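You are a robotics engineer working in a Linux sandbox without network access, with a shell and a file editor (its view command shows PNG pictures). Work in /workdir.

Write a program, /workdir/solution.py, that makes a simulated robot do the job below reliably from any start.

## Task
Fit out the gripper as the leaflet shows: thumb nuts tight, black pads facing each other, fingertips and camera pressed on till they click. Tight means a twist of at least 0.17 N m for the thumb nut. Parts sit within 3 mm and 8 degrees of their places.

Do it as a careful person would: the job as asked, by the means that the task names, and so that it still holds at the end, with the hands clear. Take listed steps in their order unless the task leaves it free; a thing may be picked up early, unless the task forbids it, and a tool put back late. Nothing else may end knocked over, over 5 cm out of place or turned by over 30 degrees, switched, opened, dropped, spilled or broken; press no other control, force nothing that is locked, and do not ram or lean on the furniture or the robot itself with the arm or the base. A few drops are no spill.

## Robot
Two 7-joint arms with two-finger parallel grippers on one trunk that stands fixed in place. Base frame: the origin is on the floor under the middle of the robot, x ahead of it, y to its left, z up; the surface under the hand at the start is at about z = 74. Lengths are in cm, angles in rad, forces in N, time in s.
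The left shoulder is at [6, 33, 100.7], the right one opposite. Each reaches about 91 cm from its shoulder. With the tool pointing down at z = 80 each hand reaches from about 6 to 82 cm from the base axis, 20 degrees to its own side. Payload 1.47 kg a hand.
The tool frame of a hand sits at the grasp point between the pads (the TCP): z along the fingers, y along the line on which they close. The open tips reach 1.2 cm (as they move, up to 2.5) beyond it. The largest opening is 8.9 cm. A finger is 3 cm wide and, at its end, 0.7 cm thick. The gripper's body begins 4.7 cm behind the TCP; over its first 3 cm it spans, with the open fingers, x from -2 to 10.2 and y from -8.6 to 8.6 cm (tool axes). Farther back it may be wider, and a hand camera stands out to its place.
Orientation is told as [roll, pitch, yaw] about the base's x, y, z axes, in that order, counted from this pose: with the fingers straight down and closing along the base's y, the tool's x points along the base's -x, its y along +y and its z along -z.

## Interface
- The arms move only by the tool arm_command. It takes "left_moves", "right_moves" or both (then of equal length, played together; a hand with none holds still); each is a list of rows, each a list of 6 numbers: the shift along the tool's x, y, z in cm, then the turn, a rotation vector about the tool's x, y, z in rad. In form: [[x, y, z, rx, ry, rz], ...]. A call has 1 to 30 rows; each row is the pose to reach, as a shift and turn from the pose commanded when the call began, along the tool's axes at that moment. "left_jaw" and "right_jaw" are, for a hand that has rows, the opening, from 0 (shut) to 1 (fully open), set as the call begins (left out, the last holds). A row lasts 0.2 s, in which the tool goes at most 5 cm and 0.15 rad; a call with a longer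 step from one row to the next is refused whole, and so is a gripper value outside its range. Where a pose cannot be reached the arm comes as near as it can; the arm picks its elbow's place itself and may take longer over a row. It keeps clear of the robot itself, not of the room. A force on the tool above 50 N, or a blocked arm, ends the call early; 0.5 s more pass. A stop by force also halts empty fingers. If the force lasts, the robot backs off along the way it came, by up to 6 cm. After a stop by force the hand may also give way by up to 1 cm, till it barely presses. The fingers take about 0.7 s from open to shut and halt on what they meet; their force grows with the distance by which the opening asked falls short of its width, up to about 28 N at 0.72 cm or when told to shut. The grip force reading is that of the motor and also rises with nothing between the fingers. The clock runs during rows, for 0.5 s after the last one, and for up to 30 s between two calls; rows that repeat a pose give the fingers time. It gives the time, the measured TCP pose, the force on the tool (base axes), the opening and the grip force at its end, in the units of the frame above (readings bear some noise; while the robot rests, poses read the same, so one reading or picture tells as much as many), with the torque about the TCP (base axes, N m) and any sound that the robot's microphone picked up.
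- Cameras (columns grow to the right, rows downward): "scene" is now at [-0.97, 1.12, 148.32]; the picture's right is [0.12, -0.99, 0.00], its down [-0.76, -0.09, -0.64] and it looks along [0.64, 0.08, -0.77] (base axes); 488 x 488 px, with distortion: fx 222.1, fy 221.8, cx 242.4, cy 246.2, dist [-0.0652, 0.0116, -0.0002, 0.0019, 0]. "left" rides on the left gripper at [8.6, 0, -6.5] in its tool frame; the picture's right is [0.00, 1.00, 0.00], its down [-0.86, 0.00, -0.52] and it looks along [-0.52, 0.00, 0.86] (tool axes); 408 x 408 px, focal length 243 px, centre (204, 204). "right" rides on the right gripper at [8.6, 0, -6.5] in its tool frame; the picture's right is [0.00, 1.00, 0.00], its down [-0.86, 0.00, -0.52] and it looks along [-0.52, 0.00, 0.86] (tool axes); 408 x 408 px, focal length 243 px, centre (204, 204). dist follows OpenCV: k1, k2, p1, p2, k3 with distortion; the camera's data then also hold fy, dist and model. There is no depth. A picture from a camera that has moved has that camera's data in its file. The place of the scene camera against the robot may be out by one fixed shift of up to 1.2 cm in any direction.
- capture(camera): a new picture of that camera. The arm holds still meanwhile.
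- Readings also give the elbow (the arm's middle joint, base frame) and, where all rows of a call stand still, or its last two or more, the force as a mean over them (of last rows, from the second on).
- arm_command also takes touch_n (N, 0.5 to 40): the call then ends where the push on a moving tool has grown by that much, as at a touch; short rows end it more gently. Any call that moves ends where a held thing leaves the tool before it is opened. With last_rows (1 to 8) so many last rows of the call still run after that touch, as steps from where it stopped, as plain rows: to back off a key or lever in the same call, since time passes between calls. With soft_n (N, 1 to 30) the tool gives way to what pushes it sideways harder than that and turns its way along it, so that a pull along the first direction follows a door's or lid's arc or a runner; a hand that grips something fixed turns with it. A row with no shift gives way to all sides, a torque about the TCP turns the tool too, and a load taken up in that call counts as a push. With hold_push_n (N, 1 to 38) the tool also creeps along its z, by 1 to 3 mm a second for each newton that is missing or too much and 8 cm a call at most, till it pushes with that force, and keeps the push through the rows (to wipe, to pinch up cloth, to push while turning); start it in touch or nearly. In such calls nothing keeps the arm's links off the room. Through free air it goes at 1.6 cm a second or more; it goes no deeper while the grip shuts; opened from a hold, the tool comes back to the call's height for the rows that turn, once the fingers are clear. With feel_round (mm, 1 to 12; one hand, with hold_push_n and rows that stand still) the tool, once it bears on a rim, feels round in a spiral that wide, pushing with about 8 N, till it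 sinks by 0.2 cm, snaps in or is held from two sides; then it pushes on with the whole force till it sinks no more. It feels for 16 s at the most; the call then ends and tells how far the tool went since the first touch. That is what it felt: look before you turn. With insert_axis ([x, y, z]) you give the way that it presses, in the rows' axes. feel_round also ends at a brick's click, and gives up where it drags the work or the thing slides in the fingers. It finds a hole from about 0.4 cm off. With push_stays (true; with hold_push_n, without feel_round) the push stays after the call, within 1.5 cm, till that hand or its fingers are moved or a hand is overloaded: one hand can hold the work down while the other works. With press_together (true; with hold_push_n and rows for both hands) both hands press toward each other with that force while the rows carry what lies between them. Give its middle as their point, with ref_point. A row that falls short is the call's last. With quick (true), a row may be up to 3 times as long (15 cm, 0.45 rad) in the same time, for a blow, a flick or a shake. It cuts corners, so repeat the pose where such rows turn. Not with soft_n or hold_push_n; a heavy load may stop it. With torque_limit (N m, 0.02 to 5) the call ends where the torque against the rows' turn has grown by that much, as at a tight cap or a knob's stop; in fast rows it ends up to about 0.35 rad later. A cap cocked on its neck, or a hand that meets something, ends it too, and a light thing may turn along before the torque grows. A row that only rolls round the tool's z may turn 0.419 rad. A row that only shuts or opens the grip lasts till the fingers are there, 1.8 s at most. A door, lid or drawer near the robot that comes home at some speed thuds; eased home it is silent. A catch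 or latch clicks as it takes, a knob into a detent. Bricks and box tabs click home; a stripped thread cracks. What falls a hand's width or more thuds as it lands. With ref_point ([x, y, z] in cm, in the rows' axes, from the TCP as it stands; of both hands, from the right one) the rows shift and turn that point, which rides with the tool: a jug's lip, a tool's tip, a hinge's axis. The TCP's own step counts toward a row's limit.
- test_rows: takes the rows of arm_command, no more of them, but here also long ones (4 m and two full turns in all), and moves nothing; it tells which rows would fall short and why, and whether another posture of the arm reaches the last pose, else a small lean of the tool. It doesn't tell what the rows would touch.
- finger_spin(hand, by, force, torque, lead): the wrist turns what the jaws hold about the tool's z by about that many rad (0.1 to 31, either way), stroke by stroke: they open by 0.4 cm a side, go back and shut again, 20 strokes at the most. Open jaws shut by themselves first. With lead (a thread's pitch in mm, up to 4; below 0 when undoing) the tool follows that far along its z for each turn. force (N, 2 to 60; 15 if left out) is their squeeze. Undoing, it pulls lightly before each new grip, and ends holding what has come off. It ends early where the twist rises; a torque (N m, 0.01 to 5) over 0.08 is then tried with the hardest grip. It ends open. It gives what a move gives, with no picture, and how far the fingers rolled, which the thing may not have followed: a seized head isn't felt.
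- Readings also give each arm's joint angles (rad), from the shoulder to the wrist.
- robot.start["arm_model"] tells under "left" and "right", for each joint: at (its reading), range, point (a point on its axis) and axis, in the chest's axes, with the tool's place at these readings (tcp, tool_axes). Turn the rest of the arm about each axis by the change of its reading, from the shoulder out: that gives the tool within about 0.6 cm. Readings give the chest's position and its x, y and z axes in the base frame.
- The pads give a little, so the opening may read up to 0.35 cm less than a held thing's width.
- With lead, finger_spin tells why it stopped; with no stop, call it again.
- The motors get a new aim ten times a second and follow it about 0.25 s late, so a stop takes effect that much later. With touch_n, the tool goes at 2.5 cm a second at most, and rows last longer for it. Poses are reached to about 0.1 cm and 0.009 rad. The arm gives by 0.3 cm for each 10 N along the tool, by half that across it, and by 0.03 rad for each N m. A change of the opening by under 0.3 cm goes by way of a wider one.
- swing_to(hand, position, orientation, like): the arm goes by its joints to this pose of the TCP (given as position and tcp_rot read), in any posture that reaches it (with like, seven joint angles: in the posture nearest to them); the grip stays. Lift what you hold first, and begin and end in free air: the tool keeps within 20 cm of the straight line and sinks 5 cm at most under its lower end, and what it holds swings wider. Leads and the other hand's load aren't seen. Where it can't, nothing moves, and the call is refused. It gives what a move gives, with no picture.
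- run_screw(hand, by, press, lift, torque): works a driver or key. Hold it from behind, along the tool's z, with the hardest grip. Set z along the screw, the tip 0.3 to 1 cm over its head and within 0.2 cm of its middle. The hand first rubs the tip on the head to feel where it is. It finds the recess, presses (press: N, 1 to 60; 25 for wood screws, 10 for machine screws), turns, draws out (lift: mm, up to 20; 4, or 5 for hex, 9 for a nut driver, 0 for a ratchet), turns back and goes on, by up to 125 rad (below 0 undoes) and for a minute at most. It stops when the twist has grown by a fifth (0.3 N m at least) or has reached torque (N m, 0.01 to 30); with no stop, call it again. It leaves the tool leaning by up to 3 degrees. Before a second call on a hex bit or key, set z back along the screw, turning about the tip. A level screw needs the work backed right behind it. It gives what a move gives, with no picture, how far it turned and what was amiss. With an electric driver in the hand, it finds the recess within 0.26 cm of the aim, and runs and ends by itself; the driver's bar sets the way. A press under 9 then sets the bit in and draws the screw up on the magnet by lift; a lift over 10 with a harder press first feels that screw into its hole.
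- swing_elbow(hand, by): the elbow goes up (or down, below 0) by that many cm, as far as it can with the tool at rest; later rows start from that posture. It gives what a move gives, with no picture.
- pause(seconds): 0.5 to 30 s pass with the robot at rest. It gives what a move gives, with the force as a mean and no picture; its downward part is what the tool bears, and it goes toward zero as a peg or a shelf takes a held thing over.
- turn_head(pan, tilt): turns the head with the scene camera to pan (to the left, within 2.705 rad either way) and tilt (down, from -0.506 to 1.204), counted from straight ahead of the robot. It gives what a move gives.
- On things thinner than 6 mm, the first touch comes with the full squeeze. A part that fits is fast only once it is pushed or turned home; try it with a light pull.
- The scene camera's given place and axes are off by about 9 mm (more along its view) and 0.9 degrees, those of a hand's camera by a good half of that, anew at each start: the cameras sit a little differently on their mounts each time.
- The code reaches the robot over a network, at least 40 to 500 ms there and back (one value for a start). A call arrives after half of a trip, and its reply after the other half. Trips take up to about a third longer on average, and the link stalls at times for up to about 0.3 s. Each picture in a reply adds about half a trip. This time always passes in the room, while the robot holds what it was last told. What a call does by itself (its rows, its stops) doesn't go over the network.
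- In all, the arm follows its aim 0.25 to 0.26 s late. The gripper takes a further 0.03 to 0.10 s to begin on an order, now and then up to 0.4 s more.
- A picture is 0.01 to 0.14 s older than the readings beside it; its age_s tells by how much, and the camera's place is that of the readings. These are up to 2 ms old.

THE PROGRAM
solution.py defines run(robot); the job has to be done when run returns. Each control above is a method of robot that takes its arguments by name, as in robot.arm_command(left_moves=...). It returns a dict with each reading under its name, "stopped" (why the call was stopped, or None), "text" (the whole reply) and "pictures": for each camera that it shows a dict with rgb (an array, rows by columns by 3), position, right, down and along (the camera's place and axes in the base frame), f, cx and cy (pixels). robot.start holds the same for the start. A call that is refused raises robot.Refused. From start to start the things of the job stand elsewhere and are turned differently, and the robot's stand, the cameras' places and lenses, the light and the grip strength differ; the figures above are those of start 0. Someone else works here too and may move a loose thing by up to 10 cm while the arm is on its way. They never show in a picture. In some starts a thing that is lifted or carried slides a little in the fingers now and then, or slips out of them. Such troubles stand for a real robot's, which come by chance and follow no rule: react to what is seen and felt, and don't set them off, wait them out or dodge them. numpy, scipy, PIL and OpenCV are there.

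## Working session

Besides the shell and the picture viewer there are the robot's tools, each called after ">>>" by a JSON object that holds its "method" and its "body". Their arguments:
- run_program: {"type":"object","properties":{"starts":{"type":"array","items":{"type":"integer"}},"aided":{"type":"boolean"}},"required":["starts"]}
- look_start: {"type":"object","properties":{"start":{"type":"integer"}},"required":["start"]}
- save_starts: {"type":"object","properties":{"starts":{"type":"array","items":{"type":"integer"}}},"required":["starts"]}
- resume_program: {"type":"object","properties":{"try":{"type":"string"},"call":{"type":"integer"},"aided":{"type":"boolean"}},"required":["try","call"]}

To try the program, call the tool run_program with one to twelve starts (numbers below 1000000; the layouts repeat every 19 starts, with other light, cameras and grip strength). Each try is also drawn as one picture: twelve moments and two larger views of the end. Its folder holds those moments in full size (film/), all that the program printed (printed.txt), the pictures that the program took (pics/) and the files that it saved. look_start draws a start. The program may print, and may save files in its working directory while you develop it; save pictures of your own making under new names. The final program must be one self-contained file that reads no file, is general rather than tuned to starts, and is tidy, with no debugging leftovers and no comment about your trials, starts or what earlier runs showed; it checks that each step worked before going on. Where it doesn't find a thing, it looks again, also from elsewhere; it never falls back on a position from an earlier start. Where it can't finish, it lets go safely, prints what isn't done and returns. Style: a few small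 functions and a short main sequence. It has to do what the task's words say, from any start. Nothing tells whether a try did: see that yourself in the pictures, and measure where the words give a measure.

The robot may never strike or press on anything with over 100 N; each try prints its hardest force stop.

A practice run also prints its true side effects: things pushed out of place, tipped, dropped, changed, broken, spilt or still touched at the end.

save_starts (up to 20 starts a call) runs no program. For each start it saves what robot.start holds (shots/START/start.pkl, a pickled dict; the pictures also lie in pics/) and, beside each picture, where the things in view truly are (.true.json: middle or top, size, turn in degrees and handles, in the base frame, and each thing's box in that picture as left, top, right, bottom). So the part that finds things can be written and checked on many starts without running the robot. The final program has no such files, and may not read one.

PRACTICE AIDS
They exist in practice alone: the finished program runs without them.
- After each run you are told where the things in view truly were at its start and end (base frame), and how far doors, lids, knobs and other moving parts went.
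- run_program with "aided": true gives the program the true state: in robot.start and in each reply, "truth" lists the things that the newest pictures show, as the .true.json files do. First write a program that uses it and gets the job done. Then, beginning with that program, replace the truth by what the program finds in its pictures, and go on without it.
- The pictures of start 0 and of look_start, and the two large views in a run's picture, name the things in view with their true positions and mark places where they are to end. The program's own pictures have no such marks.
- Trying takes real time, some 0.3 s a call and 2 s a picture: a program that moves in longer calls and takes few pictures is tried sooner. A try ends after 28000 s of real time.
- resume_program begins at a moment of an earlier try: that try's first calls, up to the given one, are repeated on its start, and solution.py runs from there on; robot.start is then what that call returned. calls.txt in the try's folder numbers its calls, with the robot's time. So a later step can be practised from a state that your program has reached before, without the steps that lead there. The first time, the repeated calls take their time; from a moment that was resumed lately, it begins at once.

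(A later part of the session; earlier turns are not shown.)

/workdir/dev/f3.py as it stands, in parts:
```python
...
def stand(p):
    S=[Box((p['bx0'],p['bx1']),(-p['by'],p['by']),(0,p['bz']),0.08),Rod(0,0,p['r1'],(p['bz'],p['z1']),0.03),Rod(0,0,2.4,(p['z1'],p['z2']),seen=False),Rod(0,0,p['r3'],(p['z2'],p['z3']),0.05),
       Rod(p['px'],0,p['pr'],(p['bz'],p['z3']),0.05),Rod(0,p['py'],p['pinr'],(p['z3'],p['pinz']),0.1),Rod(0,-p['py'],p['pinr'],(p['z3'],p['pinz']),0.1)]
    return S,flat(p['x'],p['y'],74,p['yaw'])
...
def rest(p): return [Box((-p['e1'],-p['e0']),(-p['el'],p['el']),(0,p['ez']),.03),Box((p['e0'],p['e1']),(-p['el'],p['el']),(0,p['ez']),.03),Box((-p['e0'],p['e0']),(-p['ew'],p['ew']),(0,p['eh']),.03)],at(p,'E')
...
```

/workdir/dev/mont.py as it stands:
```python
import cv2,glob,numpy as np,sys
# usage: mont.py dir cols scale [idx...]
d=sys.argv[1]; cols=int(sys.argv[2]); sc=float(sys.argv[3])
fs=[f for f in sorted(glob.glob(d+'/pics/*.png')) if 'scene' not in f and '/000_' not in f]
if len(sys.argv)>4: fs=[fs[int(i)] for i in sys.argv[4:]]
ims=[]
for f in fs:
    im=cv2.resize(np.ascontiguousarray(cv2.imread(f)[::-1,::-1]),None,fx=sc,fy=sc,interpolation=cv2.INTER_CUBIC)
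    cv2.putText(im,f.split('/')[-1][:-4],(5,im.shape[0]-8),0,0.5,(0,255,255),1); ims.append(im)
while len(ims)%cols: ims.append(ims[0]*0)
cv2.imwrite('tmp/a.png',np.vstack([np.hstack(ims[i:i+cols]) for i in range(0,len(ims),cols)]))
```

View /workdir/tmp/b.png

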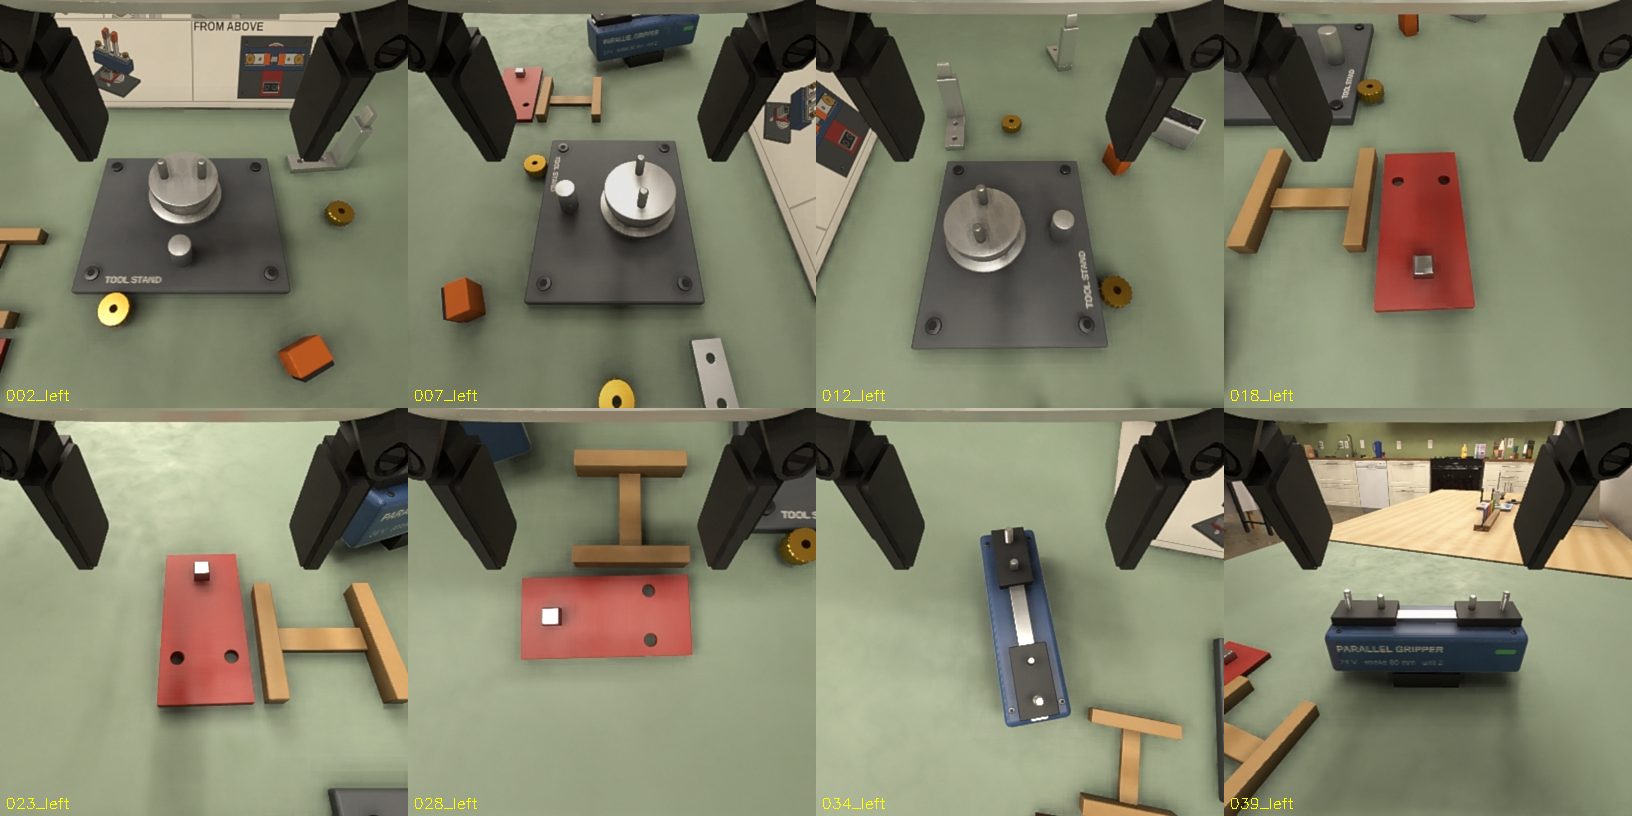

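```bash
mkdir -p /workdir/src && cd /workdir/src && cat > 1_geo.py <<'EOF'
"""Fits out the gripper on its stand: plate, body, fingers, thumb nuts, fingertips and wrist camera.

Things are found by matching their shapes to the pictures of the hand cameras. Lengths are in cm.
"""
import itertools

import cv2
import numpy as np
from scipy.spatial.transform import Rotation

UP = np.array([0.0, 0.0, 1.0])


class Trouble(Exception):
    """A step did not work."""


# ---------------------------------------------------------------- geometry

def pose(p=(0, 0, 0), turn=(0, 0, 0)):
    """4x4 pose from a position and a rotation vector."""
    T = np.eye(4)
    T[:3, :3] = cv2.Rodrigues(np.asarray(turn, float))[0]
    T[:3, 3] = p
    return T


def flat(x, y, z, yaw=0.0):
    return pose((x, y, z), (0, 0, yaw))


def inv(T):
    return np.linalg.inv(T)


def apply(T, points):
    return np.asarray(points) @ np.swapaxes(T[..., :3, :3], -1, -2) + (T[:3, 3] if T.ndim == 2 else T[:, None, :3, 3])


def raised(T, height):
    return pose(UP * height) @ T


def nudged(T, step):
    """The pose shifted and turned about its own origin, along the base's axes."""
    return pose(T[:3, 3] + step[:3], step[3:]) @ pose(-T[:3, 3]) @ T


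def turn_of(T):
    return Rotation.from_matrix(T[:3, :3]).as_rotvec()


def yaw_of(T):
    return np.arctan2(T[1, 0], T[0, 0])


def apart(A, B):
    """Distance and angle between two poses."""
    return np.linalg.norm(A[:3, 3] - B[:3, 3]), np.linalg.norm(turn_of(A @ inv(B)))


def wrap(angle):
    return (angle + np.pi) % (2 * np.pi) - np.pi


def unit(v):
    return v / (np.linalg.norm(v, axis=-1, keepdims=True) + 1e-12)


def grid(*axes):
    return np.stack(np.meshgrid(*axes, indexing="ij"), -1).reshape(-1, len(axes))


def spaced(lo, hi, gap):
    return np.linspace(lo, hi, int(np.ceil((hi - lo) / gap)) + 1)


class Box:
    def __init__(self, x, y, z, paint=None, bevel=0.0):
        self.lo, self.hi = np.array([x, y, z], float).T
        self.paint, self.bevel = paint, bevel

    def distance(self, P):
        q = np.maximum(self.lo - P, P - self.hi)
        return np.linalg.norm(np.maximum(q, 0), axis=-1) + np.minimum(q.max(-1), 0)

    def hides(self, P, eye, shrink):
        ray = eye - P + 1e-9
        a, b = (self.lo + shrink - P) / ray, (self.hi - shrink - P) / ray
        near, far = np.minimum(a, b).max(-1), np.maximum(a, b).min(-1)
        return (near < far) & (far > 0) & (near < 1) & (self.hi - self.lo > 2 * shrink).all()

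    def skin(self, gap):
        P = grid(*[spaced(a, b, gap) for a, b in zip(self.lo, self.hi)])
        return P[self.distance(P) > -1e-6]

    def edges(self, eye, gap):
        r = self.bevel
        for k in range(3):
            i, j = (k + 1) % 3, (k + 2) % 3
            n = int((self.hi[k] - self.lo[k] - 2 * r) / gap + 0.37)
            for si, sj in itertools.product((-1, 1), repeat=2):
                corner = np.zeros(3)
                corner[i] = self.hi[i] if si > 0 else self.lo[i]
                corner[j] = self.hi[j] if sj > 0 else self.lo[j]
                facing = int(si * (eye[i] - corner[i]) > 0) + int(sj * (eye[j] - corner[j]) > 0)
                if n < 1 or facing == 0 or (facing == 2 and r > 0.15):
                    continue
                out, side = np.zeros((2, 3))
                out[[i, j]] = si, sj
                side[[i, j]] = (si, sj) if facing == 2 else (corner[j] - eye[j], eye[i] - corner[i])
                P = np.tile(corner + r * (unit(side) * np.sign(side @ out) - out), (n, 1))
                P[:, k] = self.lo[k] + r + (np.arange(n) + 0.5) / n * (self.hi[k] - self.lo[k] - 2 * r)
                yield P, np.tile(np.eye(3)[k], (n, 1))


class Rod:
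    """Upright cylinder; with no height it is a ring on a face."""

    def __init__(self, x, y, r, z, paint=None, bevel=0.0):
        self.lo, self.hi = np.array([x - r, y - r, z[0]], float), np.array([x + r, y + r, z[1]], float)
        self.xy, self.r, self.paint, self.bevel = np.array([x, y], float), r, paint, bevel

    def distance(self, P):
        q = np.stack([np.linalg.norm(P[..., :2] - self.xy, axis=-1) - self.r,
                      np.maximum(self.lo[2] - P[..., 2], P[..., 2] - self.hi[2])], -1)
        return np.linalg.norm(np.maximum(q, 0), axis=-1) + np.minimum(q.max(-1), 0)

    def hides(self, P, eye, shrink):
        ray = eye - P + 1e-9
        a, b = (self.lo[2] + shrink - P[:, 2]) / ray[:, 2], (self.hi[2] - shrink - P[:, 2]) / ray[:, 2]
        near, far = np.maximum(np.minimum(a, b), 0), np.minimum(np.maximum(a, b), 1)
        off = P[:, :2] - self.xy
        t = np.clip(-(off * ray[:, :2]).sum(1) / (ray[:, :2] ** 2).sum(1), near, far)
        miss = np.linalg.norm(off + t[:, None] * ray[:, :2], axis=1)
        return (near < far) & (miss < self.r - shrink) & (self.hi[2] - self.lo[2] > 2 * shrink)

    def skin(self, gap):
        r, a, z = grid(spaced(0, self.r, gap)[1:], spaced(0, 2 * np.pi, min(1.6, gap / self.r))[1:],
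                       spaced(self.lo[2], self.hi[2], gap)).T
        P = np.c_[self.xy[0] + r * np.cos(a), self.xy[1] + r * np.sin(a), z]
        return P[self.distance(P) > -1e-6]

    def edges(self, eye, gap):
        n = max(6, int(2 * np.pi * self.r / gap))
        a = np.arange(n) * 2 * np.pi / n
        out = np.c_[np.cos(a), np.sin(a), np.zeros(n)]
        along = np.c_[-np.sin(a), np.cos(a), np.zeros(n)]
        height = self.hi[2] - self.lo[2]
        for z, up in [(self.hi[2], 1), (self.lo[2], -1)][:2 if height else 1]:
            P = np.r_[self.xy, z] + self.r * out
            if self.bevel:
                both = out + UP * up
                side = unit(np.cross(along, eye - P))
                side *= np.sign((side * both).sum(1))[:, None]
                crease = (((eye - P) * out).sum(1) > 0) & (up * (eye[2] - z) > 0)
                side[crease] = unit(both[crease])
                P += self.bevel * (side - both)
            yield P, along
        n = int((height - 2 * self.bevel) / gap + 0.37)
        away = eye[:2] - self.xy
        if n > 0 and np.linalg.norm(away) > self.r:
            for sign in (-1, 1):
                a = np.arctan2(away[1], away[0]) + sign * np.arccos(self.r / np.linalg.norm(away))
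                P = np.tile(np.r_[self.xy + self.r * np.array([np.cos(a), np.sin(a)]), 0], (n, 1))
                P[:, 2] = self.lo[2] + self.bevel + (np.arange(n) + 0.5) / n * (height - 2 * self.bevel)
                yield P, np.tile(UP, (n, 1))


def hidden(solids, P, eye, margin=None):
    out = np.zeros(len(P), bool)
    for s in solids:
        out |= s.hides(P, eye, 0.02 + 0.45 * s.bevel if margin is None else -margin)
    return out


EOF
cat > 2_parts.py <<'EOF'
# ---------------------------------------------------------------- the things of the job

class Kind:
    """The shape of a thing, standing upright on z = 0, and how it is held and fitted.

    grips: (middle, axis along which the jaws close, width, cost); symmetry: equal looks per full turn;
    engage: how far it sinks over its pins.
    """

    def __init__(self, name, solids, marks=(), grips=(), symmetry=1, engage=0.0):
        self.name, self.solids, self.marks, self.grips, self.engage = name, solids, list(marks), grips, engage
        self.twins = np.array([flat(0, 0, 0, 2 * np.pi * k / symmetry) for k in range(symmetry)])
        lo, hi = np.min([s.lo for s in solids], 0), np.max([s.hi for s in solids], 0)
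        self.bounds = Box(*zip(lo, hi))
        self.middle, self.radius = (lo + hi) / 2, np.linalg.norm(hi - lo) / 2
        self.skin = np.vstack([s.skin(max(0.7, self.radius / 8)) for s in solids])

    def outline(self, eye, gap):
        """Points on the edges that can be seen from the eye, and the edges' directions."""
        points, tangents = [], []
        for s in self.solids + self.marks:
            found = list(s.edges(eye, gap)) if s.paint or s in self.marks else []
            if found:
                P, D = np.vstack([f[0] for f in found]), np.vstack([f[1] for f in found])
                free = np.ones(len(P), bool)
                for other in self.solids:
                    if other is not s and other.paint == s.paint and s not in self.marks:
                        free &= other.distance(P) > 0.03 + s.bevel
                points.append(P[free])
                tangents.append(D[free])
        P, D = np.vstack(points), np.vstack(tangents)
        keep = ~hidden(self.solids, P, eye)
        return P[keep], D[keep]


class Thing:
    def __init__(self, kind, T, fixed=False):
        self.kind, self.T, self.fixed = kind, T, fixed

    @property
    def middle(self):
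        return apply(self.T, self.kind.middle)


def both_sides(make):
    return [solid for s in (-1, 1) for solid in make(s)]


STAND = Kind("stand",
             [Box((-9.5, 5), (-9, 9), (0, 0.9), "slate"), Rod(0, 0, 3.6, (0.9, 1.55), "steel"),
              Rod(0, 0, 2.4, (1.55, 3)), Rod(0, 0, 3.15, (3, 4), "steel", 0.08),
              Rod(-6.6, 0, 0.9, (0.9, 4), "steel", 0.1)]
             + both_sides(lambda s: [Rod(0, 1.7 * s, 0.4, (4, 6.05), "steel", 0.1)]))
REST = Kind("plate rest",
            [Box((-2.9, 2.9), (-0.8, 0.8), (0, 0.6), "wood")]
            + both_sides(lambda s: [Box(sorted((2.9 * s, 4.1 * s)), (-4, 4), (0, 1.4), "wood")]), symmetry=2)
PLATE = Kind("camera plate",
             [Box((-8.9, 2.7), (-2.8, 2.8), (0, 0.6), "red"), Box((-7.3, -6.1), (-0.6, 0.6), (0.6, 1.6), "steel")],
             marks=both_sides(lambda s: [Rod(0, 1.7 * s, 0.42, (0.6, 0.6))]),
             grips=[((x, 0, 0.45), 1, 5.6, cost) for x, cost in ((-1.5, 0), (0, 0.3), (-3.1, 0.5), (-5, 2), (-7, 4))],
             engage=2.05)
BODY = Kind("gripper body",
            [Box((-2.5, 2.5), (-8, 8), (1.8, 5.7), "blue", 0.4), Box((-2.3, 2.3), (-3, 3), (0, 1.8)),
             Box((-0.6, 0.6), (-2.4, 2.4), (5.7, 6.2), "steel")]
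            + both_sides(lambda s: [Box((-1.4, 1.4), sorted((2.4 * s, 7.5 * s)), (5.7, 6.7), "black"),
                                    Rod(0, 3.7 * s, 0.3, (6.7, 7.7), "steel", 0.08),
                                    Rod(0, 6.3 * s, 0.28, (6.7, 8.3), "steel", 0.08)]),
            grips=[((0, 0, 4.2), 0, 5.0, 0)], symmetry=2, engage=1.45)
FINGER = Kind("gripper finger",
              [Box((-3.1, 1.9), (-1.1, 1.1), (0, 0.8), "steel"), Box((1.9, 3.1), (-1.1, 1.1), (0, 5.9), "steel"),
               Box((2.2, 2.8), (-0.7, 0.7), (5.9, 7.3), "steel")],
              marks=[Rod(x, 0, 0.31, (0.8, 0.8)) for x in (0.7, -1.9)],
              grips=[((2.5, 0, 3.0), 1, 2.2, 0), ((2.5, 0, 4.6), 1, 2.2, 1), ((2.5, 0, 4.6), 0, 1.2, 1)], engage=1.6)
NUT = Kind("thumb nut", [Rod(0, 0, 1.19, (0.3, 1.4), "brass", 0.05), Rod(0, 0, 0.8, (0, 0.3))],
           marks=[Rod(0, 0, 0.28, (1.4, 1.4))], grips=[((0, 0, 0.9), 1, 2.38, 0)], symmetry=24, engage=0.8)
TIP = Kind("fingertip",
           [Box((-0.8, 0.8), (-1.3, 1.3), (0, 2.8), "orange", 0.05), Box((0.8, 1.1), (-1.2, 1.2), (0.3, 2.63), "black")],
           grips=[((0, 0, 1.8), 1, 2.6, 0), ((0.15, 0, 1.8), 0, 1.9, 0.5)], engage=1.4)
CAMERA = Kind("wrist camera",
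              [Box((-1.5, 1.5), (-2.2, 2.2), (0, 2.78), "shell", 0.25),
               Box((-1.13, 1.13), (-1.94, 1.94), (2.7, 2.8), "black")],
              grips=[((0, 0, 1.7), 1, 4.4, 0), ((0, 0, 1.7), 0, 3.0, 0)], symmetry=2, engage=1.0)


EOF
cd /workdir && cat > dev/lf.py <<'EOF'
import json,glob,numpy as np,cv2
for s in range(19):
    for c in ('scene','left','right'):
        d=json.load(open(f'/workdir/shots/{s}/pics/000_{c}.true.json'))
        t=[t for t in d['things'] if 'leaf' in t['name']]
        if t: print(s,c,t[0]); break
EOF
python3 dev/lf.py | cut -c1-200; python3 -c "
import json; d=json.load(open('/workdir/shots/18/pics/000_scene.true.json')); print({k:v for k,v in d.items() if k!='things'})" | cut -c1-600; python3 dev/mont.py runs/005_start16 3 1.3 1 3 5 15 16 17
```

```text
{'time_s': 0.0}
```

View /workdir/tmp/a.png

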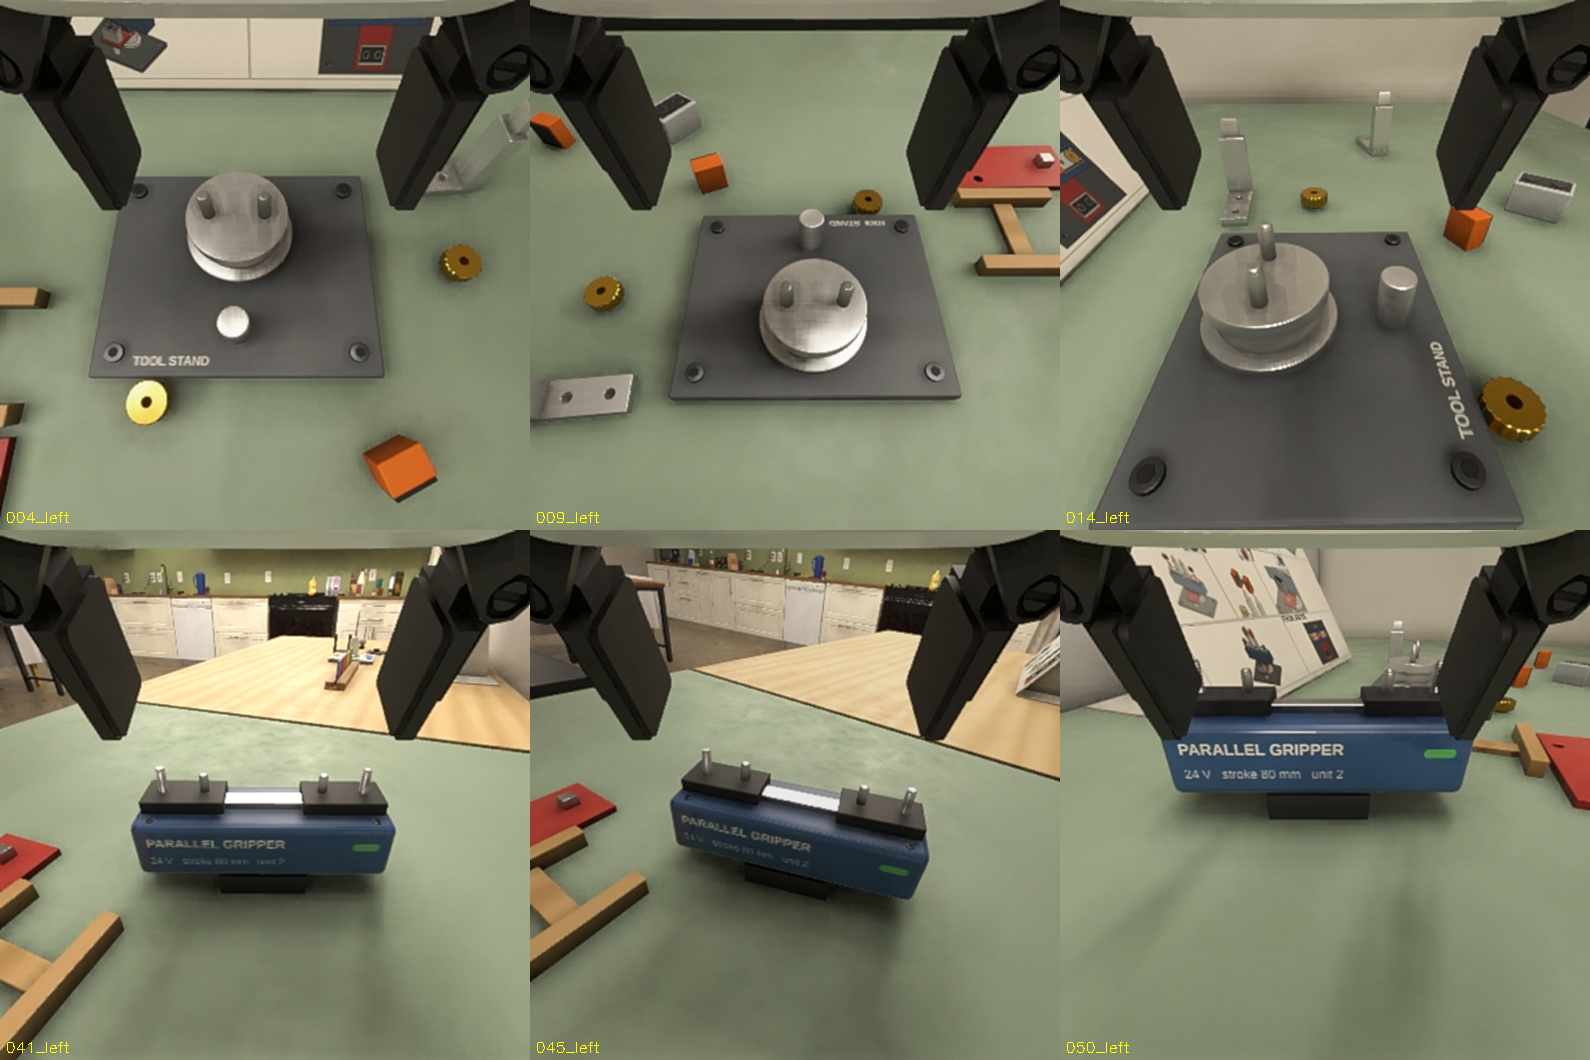

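```bash
cd /workdir/src && cat > 3_arm.py <<'EOF'
# ---------------------------------------------------------------- the arm and its hand

DOWN = np.diag([-1.0, 1.0, -1.0, 1.0])
OPEN = 8.89
UPPER_ARM, FOREARM, FOREARM_BEND = 29.77, 35.12, 0.2226
WRIST_OFFSET, WRIST_LENGTH, ROLL_LIMIT = 7.6, 24.7, 2.8
MOUNT = np.array([[0, -0.8567, -0.5158, 8.6], [1, 0, 0, 0], [0, -0.5158, 0.8567, -6.5], [0, 0, 0, 1]])
PALM = [Box((-2, 3), (-5, 5), (-10, -4.7)), Box((-3.2, 3.6), (-4.8, 4.8), (-15, -10)),
        Box((3, 10.2), (-2, 2), (-8.5, -4.9)), Rod(0, 0, 4.6, (-30, -15))]
PALM_SKIN = np.vstack([s.skin(gap) for s, gap in zip(PALM, (1.3, 2, 1.2, 3))])


def finger_end(width):
    """How far the fingers reach beyond the TCP at this opening."""
    return 5.5 * np.sqrt(1 - ((width / 2 - 0.9) / 5.5) ** 2) - 2.99


def jaw_solids(width):
    end, w = finger_end(width), width / 2
    steps = [(0.85, 0, 2), (1.3, 2, 4), (2.6, 4, 5), (3.6, 5, 8)]
    return both_sides(lambda s: [Box((-1.6, 1.6), sorted((s * w, s * (w + t))), (end - b, end - a))
                                 for t, a, b in steps]) + [Box((-2, 2.5), (-8.6, 8.6), (-14, -4.7))]


def hand_skin(width):
    """Points on the hand, in the tool frame, and the berth that each of them needs."""
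    back = np.array([0, 0.5, 1, 1.5, 2, 2.6, 3.2, 3.9, 4.6, 5.4, 6.2, 7.2])
    thick = np.interp(back, [0, 4, 6.2, 7.2], [0.72, 2.0, 3.3, 5.1])
    P = np.array([(x, s * min(width / 2 + k * t, 8.6), finger_end(width) - d) for d, t in zip(back, thick)
                  for x in np.linspace(-1.55, 1.55, 6 if d < 2 else 4) for k in (0, 1) for s in (-1, 1)])
    berth = np.r_[0.06 + 0.05 * (finger_end(width) - P[:, 2]), np.interp(-PALM_SKIN[:, 2], [5, 30], [0.7, 2])]
    return np.vstack([P, PALM_SKIN]), berth


def tool_pose(p, spin, lean=(0, 0)):
    """Tool pointing down, spun about the vertical, then leant by a level rotation vector."""
    return pose(p, (*lean, 0)) @ pose(turn=(0, 0, spin)) @ DOWN


def spin_and_lean(T):
    axis = np.cross(-UP, T[:3, 2])
    lean = unit(axis) * np.arctan2(np.linalg.norm(axis), -T[2, 2])
    return yaw_of(pose(turn=-lean) @ T @ DOWN), lean[:2]


class Hand:
    """One arm: its readings, its kinematics and the calls that move it."""

    def __init__(self, robot, name):
        self.robot, self.name = robot, name
        self.side = 1 if name == "left" else -1
        self.shoulder = np.array([6, 33 * self.side, 100.7])
        self.mount, self.offsets = MOUNT, []
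        self.held = self.hold = None
        self.read(robot.start)
        self.aim = self.at

    def read(self, reply):
        self.reply = reply
        turn = Rotation.from_euler("xyz", reply[self.name + "_tcp_rot"]).as_rotvec()
        self.at = pose(reply[self.name + "_position"], turn) @ DOWN
        self.width = reply[self.name + "_gripper_width"]
        self.force = np.array(reply[self.name + "_force"])
        self.elbow = np.array(reply[self.name + "_elbow"])

    def posture(self, T):
        """For tool poses, with the elbow up: the reach to spare, the last joint's angle, wrist and elbow."""
        axis = T[..., :3, 2]
        root = T[..., :3, 3] - WRIST_LENGTH * axis - self.shoulder
        fore = unit(root * [1, 1, 0])
        for _ in range(4):
            out = unit(fore - (fore * axis).sum(-1, keepdims=True) * axis)
            wrist = root - WRIST_OFFSET * out
            span = np.linalg.norm(wrist, axis=-1)
            bend = np.arccos(np.clip((span ** 2 + FOREARM ** 2 - UPPER_ARM ** 2) / (2 * span * FOREARM), -1, 1))
            rise = (np.arcsin(wrist[..., 2] / span) - bend + FOREARM_BEND)[..., None]
            fore = unit(wrist * [1, 1, 0]) * np.cos(rise) + np.sin(rise) * UP
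        roll = np.arctan2((T[..., :3, 1] * out).sum(-1), (T[..., :3, 0] * out).sum(-1))
        flex = np.abs((fore * axis).sum(-1))
        spare = np.minimum(np.minimum(UPPER_ARM + FOREARM - span, span - 24), 40 * (0.93 - flex))
        wrist = wrist + self.shoulder
        return spare, roll, wrist, wrist - FOREARM * fore

    def strain(self, T):
        """The cost of holding these poses; infinite where the arm cannot."""
        spare, roll = self.posture(T)[:2]
        lean = np.arccos(np.clip(-T[..., 2, 2], -1, 1))
        cost = 4 * lean + 1.5 * np.maximum(4 - spare, 0) + 2 * np.maximum(np.abs(roll) - 2, 0) + 0.2 * np.abs(roll)
        return np.where((spare > 0.8) & (np.abs(roll) < ROLL_LIMIT) & (lean < 1.3), cost, np.inf)

    def line(self, A, B, step=4.0):
        """Poses from A to B, spinning the way round that the last joint allows."""
        (spin_a, lean_a), (spin_b, lean_b) = spin_and_lean(A), spin_and_lean(B)
        roll = self.posture(B)[1] - self.posture(A)[1]
        spin = roll + wrap(spin_b - spin_a - roll)
        turn = np.hypot(spin, np.linalg.norm(lean_b - lean_a))
        n = int(max(np.linalg.norm(B[:3, 3] - A[:3, 3]) / step, turn / 0.125)) + 1
        return [tool_pose(A[:3, 3] + t * (B[:3, 3] - A[:3, 3]), spin_a + t * spin, lean_a + t * (lean_b - lean_a))
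                for t in np.arange(1, n + 1) / n]

    def send(self, poses, width=None, **options):
        """One call through these poses; tells whether it ran to its end."""
        steps = [inv(self.aim) @ T for T in poses]
        options[self.name + "_moves"] = [np.r_[S[:3, 3], turn_of(S)].tolist() for S in steps]
        if width is not None:
            options[self.name + "_jaw"] = float(np.clip(width / OPEN, 0, 1))
        self.read(self.robot.arm_command(**options))
        whole = not self.reply["stopped"] and "out of reach" not in self.reply["text"]
        off, turned = apart(self.at, poses[-1])
        self.aim = poses[-1] if whole and off < 0.3 and turned < 0.02 and "hold_push_n" not in options else self.at
        return whole

    def go(self, T, step=4.0, **options):
        """Moves straight to the pose; tells whether it got there."""
        poses = self.line(self.aim, T, step)
        for k in range(0, len(poses), 12):
            if not self.send(poses[k:k + 12], **options):
                return False
            if len(poses) > 6:
                self.raise_elbow()
        return True

    def raise_elbow(self):
        wrist = self.posture(self.at)[2]
        if abs((self.elbow - self.shoulder) @ unit(np.cross(UP, wrist - self.shoulder))) > 5:
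            self.read(self.robot.swing_elbow(hand=self.name, by=30))

    def jaws(self, width):
        self.send([self.aim], width)

    def capture(self):
        """Takes a picture at rest."""
        self.send([self.aim])
        view = View(self, self.robot.capture(camera=self.name)["pictures"][self.name])
        self.offsets.append(self.at[:3, 3] - (view.given @ inv(MOUNT))[:3, 3])
        return view


EOF
cat > 4_vision.py <<'EOF'
# ---------------------------------------------------------------- seeing

class View:
    """A picture of a hand camera."""

    def __init__(self, hand, picture):
        self.hand, self.jaws = hand, jaw_solids(hand.width)
        self.given = pose(picture["position"], turn_of(np.array([picture[k] for k in ("right", "down", "along")]).T))
        self.f, self.centre = picture["f"], np.array([picture["cx"], picture["cy"]]) - 0.5
        self.rgb = picture["rgb"].astype(np.float32) / 255
        self.lab = cv2.GaussianBlur(cv2.cvtColor(self.rgb, cv2.COLOR_RGB2Lab) * np.float32([1, 1.5, 1.5]), (0, 0), 0.6)
        self.locate()

    def locate(self):
        self.tool = pose(np.median(self.hand.offsets or [np.zeros(3)], 0)) @ self.given @ inv(MOUNT)
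        self.camera = self.tool @ self.hand.mount
        self.eye, self.inward = self.camera[:3, 3], inv(self.camera)

    def project(self, P):
        Q = apply(self.inward, P)
        return Q[..., :2] / np.maximum(Q[..., 2:], 1e-3) * self.f + self.centre

    def shows(self, P, others=()):
        """Which points are in the picture and hidden neither by the hand nor by other things."""
        uv = self.project(P)
        seen = (uv > 5).all(1) & (uv < np.array(self.rgb.shape[1::-1]) - [6, 24]).all(1)
        for solids, T, margin in [(self.jaws, self.tool, 0.2)] + [(t.kind.solids, t.T, 0.04) for t in others]:
            if seen.any():
                back = inv(T)
                seen[seen] = ~hidden(solids, apply(back, P[seen]), apply(back, self.eye), margin)
        return seen

    def outline(self, thing, others=(), spacing=4.0):
        """The thing's visible edge points: their places, their pixels and the edges' normals in the picture."""
        gap = max(0.12, spacing * np.linalg.norm(thing.middle - self.eye) / self.f)
        P, D = thing.kind.outline(apply(inv(thing.T), self.eye), gap)
        P, D = apply(thing.T, P), D @ thing.T[:3, :3].T
        seen = self.shows(P, in_between(others, thing, self.eye))
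        P, D = P[seen], D[seen]
        uv = self.project(P)
        return P, uv, unit(self.project(P + 0.01 * D) - uv)[:, ::-1] * [1, -1]

    def nearest_edges(self, uv, normal, reach):
        """The offset along each normal to the likeliest edge, and its strength."""
        t = np.arange(-reach - 1, reach + 1.01, 0.5)
        across = uv[:, None] + t[:, None] * normal[:, None]
        profile = sum(sample(self.lab, across + a * normal[:, None, ::-1] * [-1, 1]) for a in (-1, 0, 1)) / 3
        slope = np.linalg.norm(profile[:, 2:] - profile[:, :-2], axis=2)
        peak = (slope[:, 1:-1] >= slope[:, :-2]) & (slope[:, 1:-1] > slope[:, 2:])
        merit = peak * np.sqrt(slope[:, 1:-1]) * np.exp(-(t[2:-2] / reach) ** 2)
        row, best = np.arange(len(uv)), merit.argmax(1)
        a, b, c = (slope[row, best + k] for k in range(3))
        return t[best + 2] + 0.5 * np.clip(0.5 * (a - c) / (a - 2 * b + c - 1e-9), -0.5, 0.5), b * (merit.max(1) > 0)


def sample(image, uv):
    return cv2.remap(image, uv.astype(np.float32), None, cv2.INTER_CUBIC, borderMode=cv2.BORDER_REPLICATE)


def in_between(others, thing, eye):
    """The other things that may hide a part of this one."""
    ray = thing.middle - eye
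    return [t for t in others if t is not thing and t.kind.radius + thing.kind.radius > np.linalg.norm(
        t.middle - eye - np.clip((t.middle - eye) @ ray / (ray @ ray), 0, 1) * ray)]


def edge_equations(view, thing, others, reach):
    """Rows that tie each edge offset to a step of the thing and to a step of the camera on its mount."""
    P, uv, normal = view.outline(thing, others)
    if len(P) < 4:
        return np.zeros((0, 6)), np.zeros((0, 6)), np.zeros(0), np.zeros(0)
    offset, strength = view.nearest_edges(uv, normal, reach)
    Q = apply(view.inward, P)
    slope = np.c_[normal, -(normal * Q[:, :2]).sum(1) / Q[:, 2]] * view.f / Q[:, 2:]
    world = slope @ view.camera[:3, :3].T
    return (np.c_[world, np.cross(P - thing.T[:3, 3], world)], -np.c_[slope, np.cross(Q, slope)],
            offset, np.clip((strength - 1) / 5, 0, 1))


def robust_step(J, offset, weight, reach, stiffness, gone):
    """Least squares that forgives stray edges, held to the prior from which it has already gone so far."""
    step = np.zeros(J.shape[1])
    for k in range(10):
        w = 4 * weight / (1 + ((offset - J @ step) / ((0.15 * reach + 0.1) * max(1, 4 - k))) ** 2) ** 2
        step = np.linalg.solve(J.T @ (J * w[:, None]) + stiffness, J.T @ (w * offset) - stiffness @ gone)
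    return step


def fit(thing, views, spread, others=(), axes=np.eye(3), reaches=(4, 2.5, 1.5, 1.5)):
    """Moves the thing onto its edges; spread is how far it may shift and turn along and about the axes.

    Returns the share of its outline that then lies on an edge.
    """
    frame = np.kron(np.eye(2), axes)
    stiffness, gone = frame @ np.diag(np.array(spread, float) ** -2) @ frame.T, np.zeros(6)
    for reach in reaches:
        J, _, offset, weight = map(np.concatenate, zip(*[edge_equations(v, thing, others, reach) for v in views]))
        if len(J) < 8:
            return 0.0
        step = robust_step(J, offset, weight, reach, stiffness, gone)
        thing.T, gone = nudged(thing.T, step), gone + step
    return np.mean(np.minimum(1, 2 * weight) * (np.abs(offset - J @ step) < 0.7))


def calibrate(hands, stand, views, others):
    """Finds how each camera sits on its hand, along with the stand's place."""
    stiffness = np.diag(np.array([2, 2, 0.5, 1e-3, 1e-3, 0.1] + ([0.5] * 3 + [0.02] * 3) * len(hands)) ** -2.0)
    gone = np.zeros(len(stiffness))
    for reach in (12, 10, 7, 5, 3, 2, 1.5, 1.5):
        rows = []
        for view in views:
            view.locate()
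            of_stand, of_camera, offset, weight = edge_equations(view, stand, others, reach)
            rows.append((np.hstack([of_stand] + [of_camera * (h is view.hand) for h in hands]), offset, weight))
        J, offset, weight = map(np.concatenate, zip(*rows))
        step = robust_step(J, offset, weight, reach, stiffness, gone)
        stand.T, gone = nudged(stand.T, step[:6]), gone + step
        for hand, change in zip(hands, step[6:].reshape(-1, 6)):
            hand.mount = hand.mount @ pose(change[:3], change[3:])
    for view in views:
        view.locate()
    return np.mean(np.abs(offset - J @ step) < 0.7)


EOF
cat > ../dev/lib.py <<'EOF'
# offline: load the sources, fake hands and views from saved pictures
import glob,json,pickle,sys,time,os
for f in sorted(glob.glob('/workdir/src/[0-9]*.py')): exec(compile(open(f).read(),f,'exec'),globals())
np.set_printoptions(suppress=True,precision=3,linewidth=200)
class FakeRobot:
    def __init__(s,start=0): s.start=pickle.load(open(f'/workdir/shots/{start}/start.pkl','rb'))
def load_view(hand,f,width=8.87):
    j=json.load(open(f[:-4]+'.json')); j['rgb']=cv2.imread(f)[...,::-1].copy(); hand.width=width
    v=View(hand,j); v.file=f; return v
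def draw(v,things,z=2,crop=None,others=(),at=None,gamma=1):
    im=cv2.resize((v.rgb**gamma*255).astype(np.uint8),None,fx=z,fy=z,interpolation=cv2.INTER_CUBIC); alluv=[]
    for t in things:
        P,uv,n=v.outline(t,others,2.5); alluv.append(uv)
        for u in (uv+.5)*z-.5: cv2.circle(im,(int(round(u[0]*16)),int(round(u[1]*16))),10,(0,255,255),-1,cv2.LINE_AA,4)
    if crop:
        c=(v.project(things[0].middle if at is None else at))*z
        im=cv2.getRectSubPix(im,(crop,crop),tuple(float(x) for x in np.clip(c,0,408*z)))
    return np.ascontiguousarray(im[::-1,::-1])
def save(ims,cols,f='/workdir/tmp/a.png'):
    ims=list(ims)
    while len(ims)%cols: ims.append(ims[0]*0)
    cv2.imwrite(f,np.vstack([np.hstack(ims[i:i+cols]) for i in range(0,len(ims),cols)])[...,::-1])
EOF
cd /workdir/dev && cat > t1.py <<'EOF'
from lib import *
R=FakeRobot(16); L=Hand(R,'left')
fs=sorted(glob.glob('/workdir/runs/005_start16/pics/0[01]*_left.png'))[1:7]
vs=[load_view(L,f) for f in fs]
st=pickle.load(open('/workdir/tmp/stands.pkl','rb'))[16]
S=Thing(STAND,flat(st['x'],st['y'],74,0))
t=time.time(); print(calibrate([L],S,vs,[]),time.time()-t); print(S.T[:3,3],turn_of(S.T)); D=inv(MOUNT)@L.mount; print(D[:3,3],turn_of(D))
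for v in vs:
    s=Thing(STAND,S.T.copy()); q=fit(s,[v],[1,1,1,.1,.1,.1]); print(q,s.T[:3,3]-S.T[:3,3],turn_of(s.T@inv(S.T)))
# leaflet
v=load_view(L,'/workdir/shots/16/pics/000_left.png'); Rr=Hand(R,'right'); v2=load_view(Rr,'/workdir/shots/16/pics/000_right.png')
allv=[load_view(L,f) for f in sorted(glob.glob('/workdir/runs/005_start16/pics/*_left.png'))]
LEAF=Kind('leaflet',[Box((0,.3),(-21,21),(0,29.7),'paper')])
lf=Thing(LEAF,pose((82,1,74),(0,.47,0)))
use=[allv[i] for i in (0,1,2,3,5,6,18)]
print(fit(lf,use,[2,2,.3,.001,.2,.1],reaches=(12,10,8,6,4,2,2))); print(lf.T[:3,3],turn_of(lf.T))
save([draw(v,[lf,S],1.3) for v in use[:5]+use[6:]],3)
EOF
python3 t1.py
```

```text
0.8657091561938959 0.26392126083374023
[66.751  1.649 73.956] [-0.     0.     0.003]
[-0.251  0.329 -0.399] [-0.004  0.    -0.003]
0.8647931 [ 0.012 -0.009 -0.018] [-0.001  0.002 -0.   ]
0.8424646 [-0.007 -0.004  0.017] [-0.001  0.003  0.   ]
0.88240206 [ 0.003  0.009 -0.016] [-0.     0.003 -0.001]
0.8311592 [-0.019  0.001  0.012] [-0.    -0.003 -0.   ]
0.8585852 [0.008 0.017 0.02 ] [-0.001 -0.001 -0.001]
0.7882054 [-0.005 -0.024 -0.036] [-0.001  0.002  0.   ]
0.8786683
[81.067  1.354 74.534] [ 0.001  0.524 -0.005]
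```

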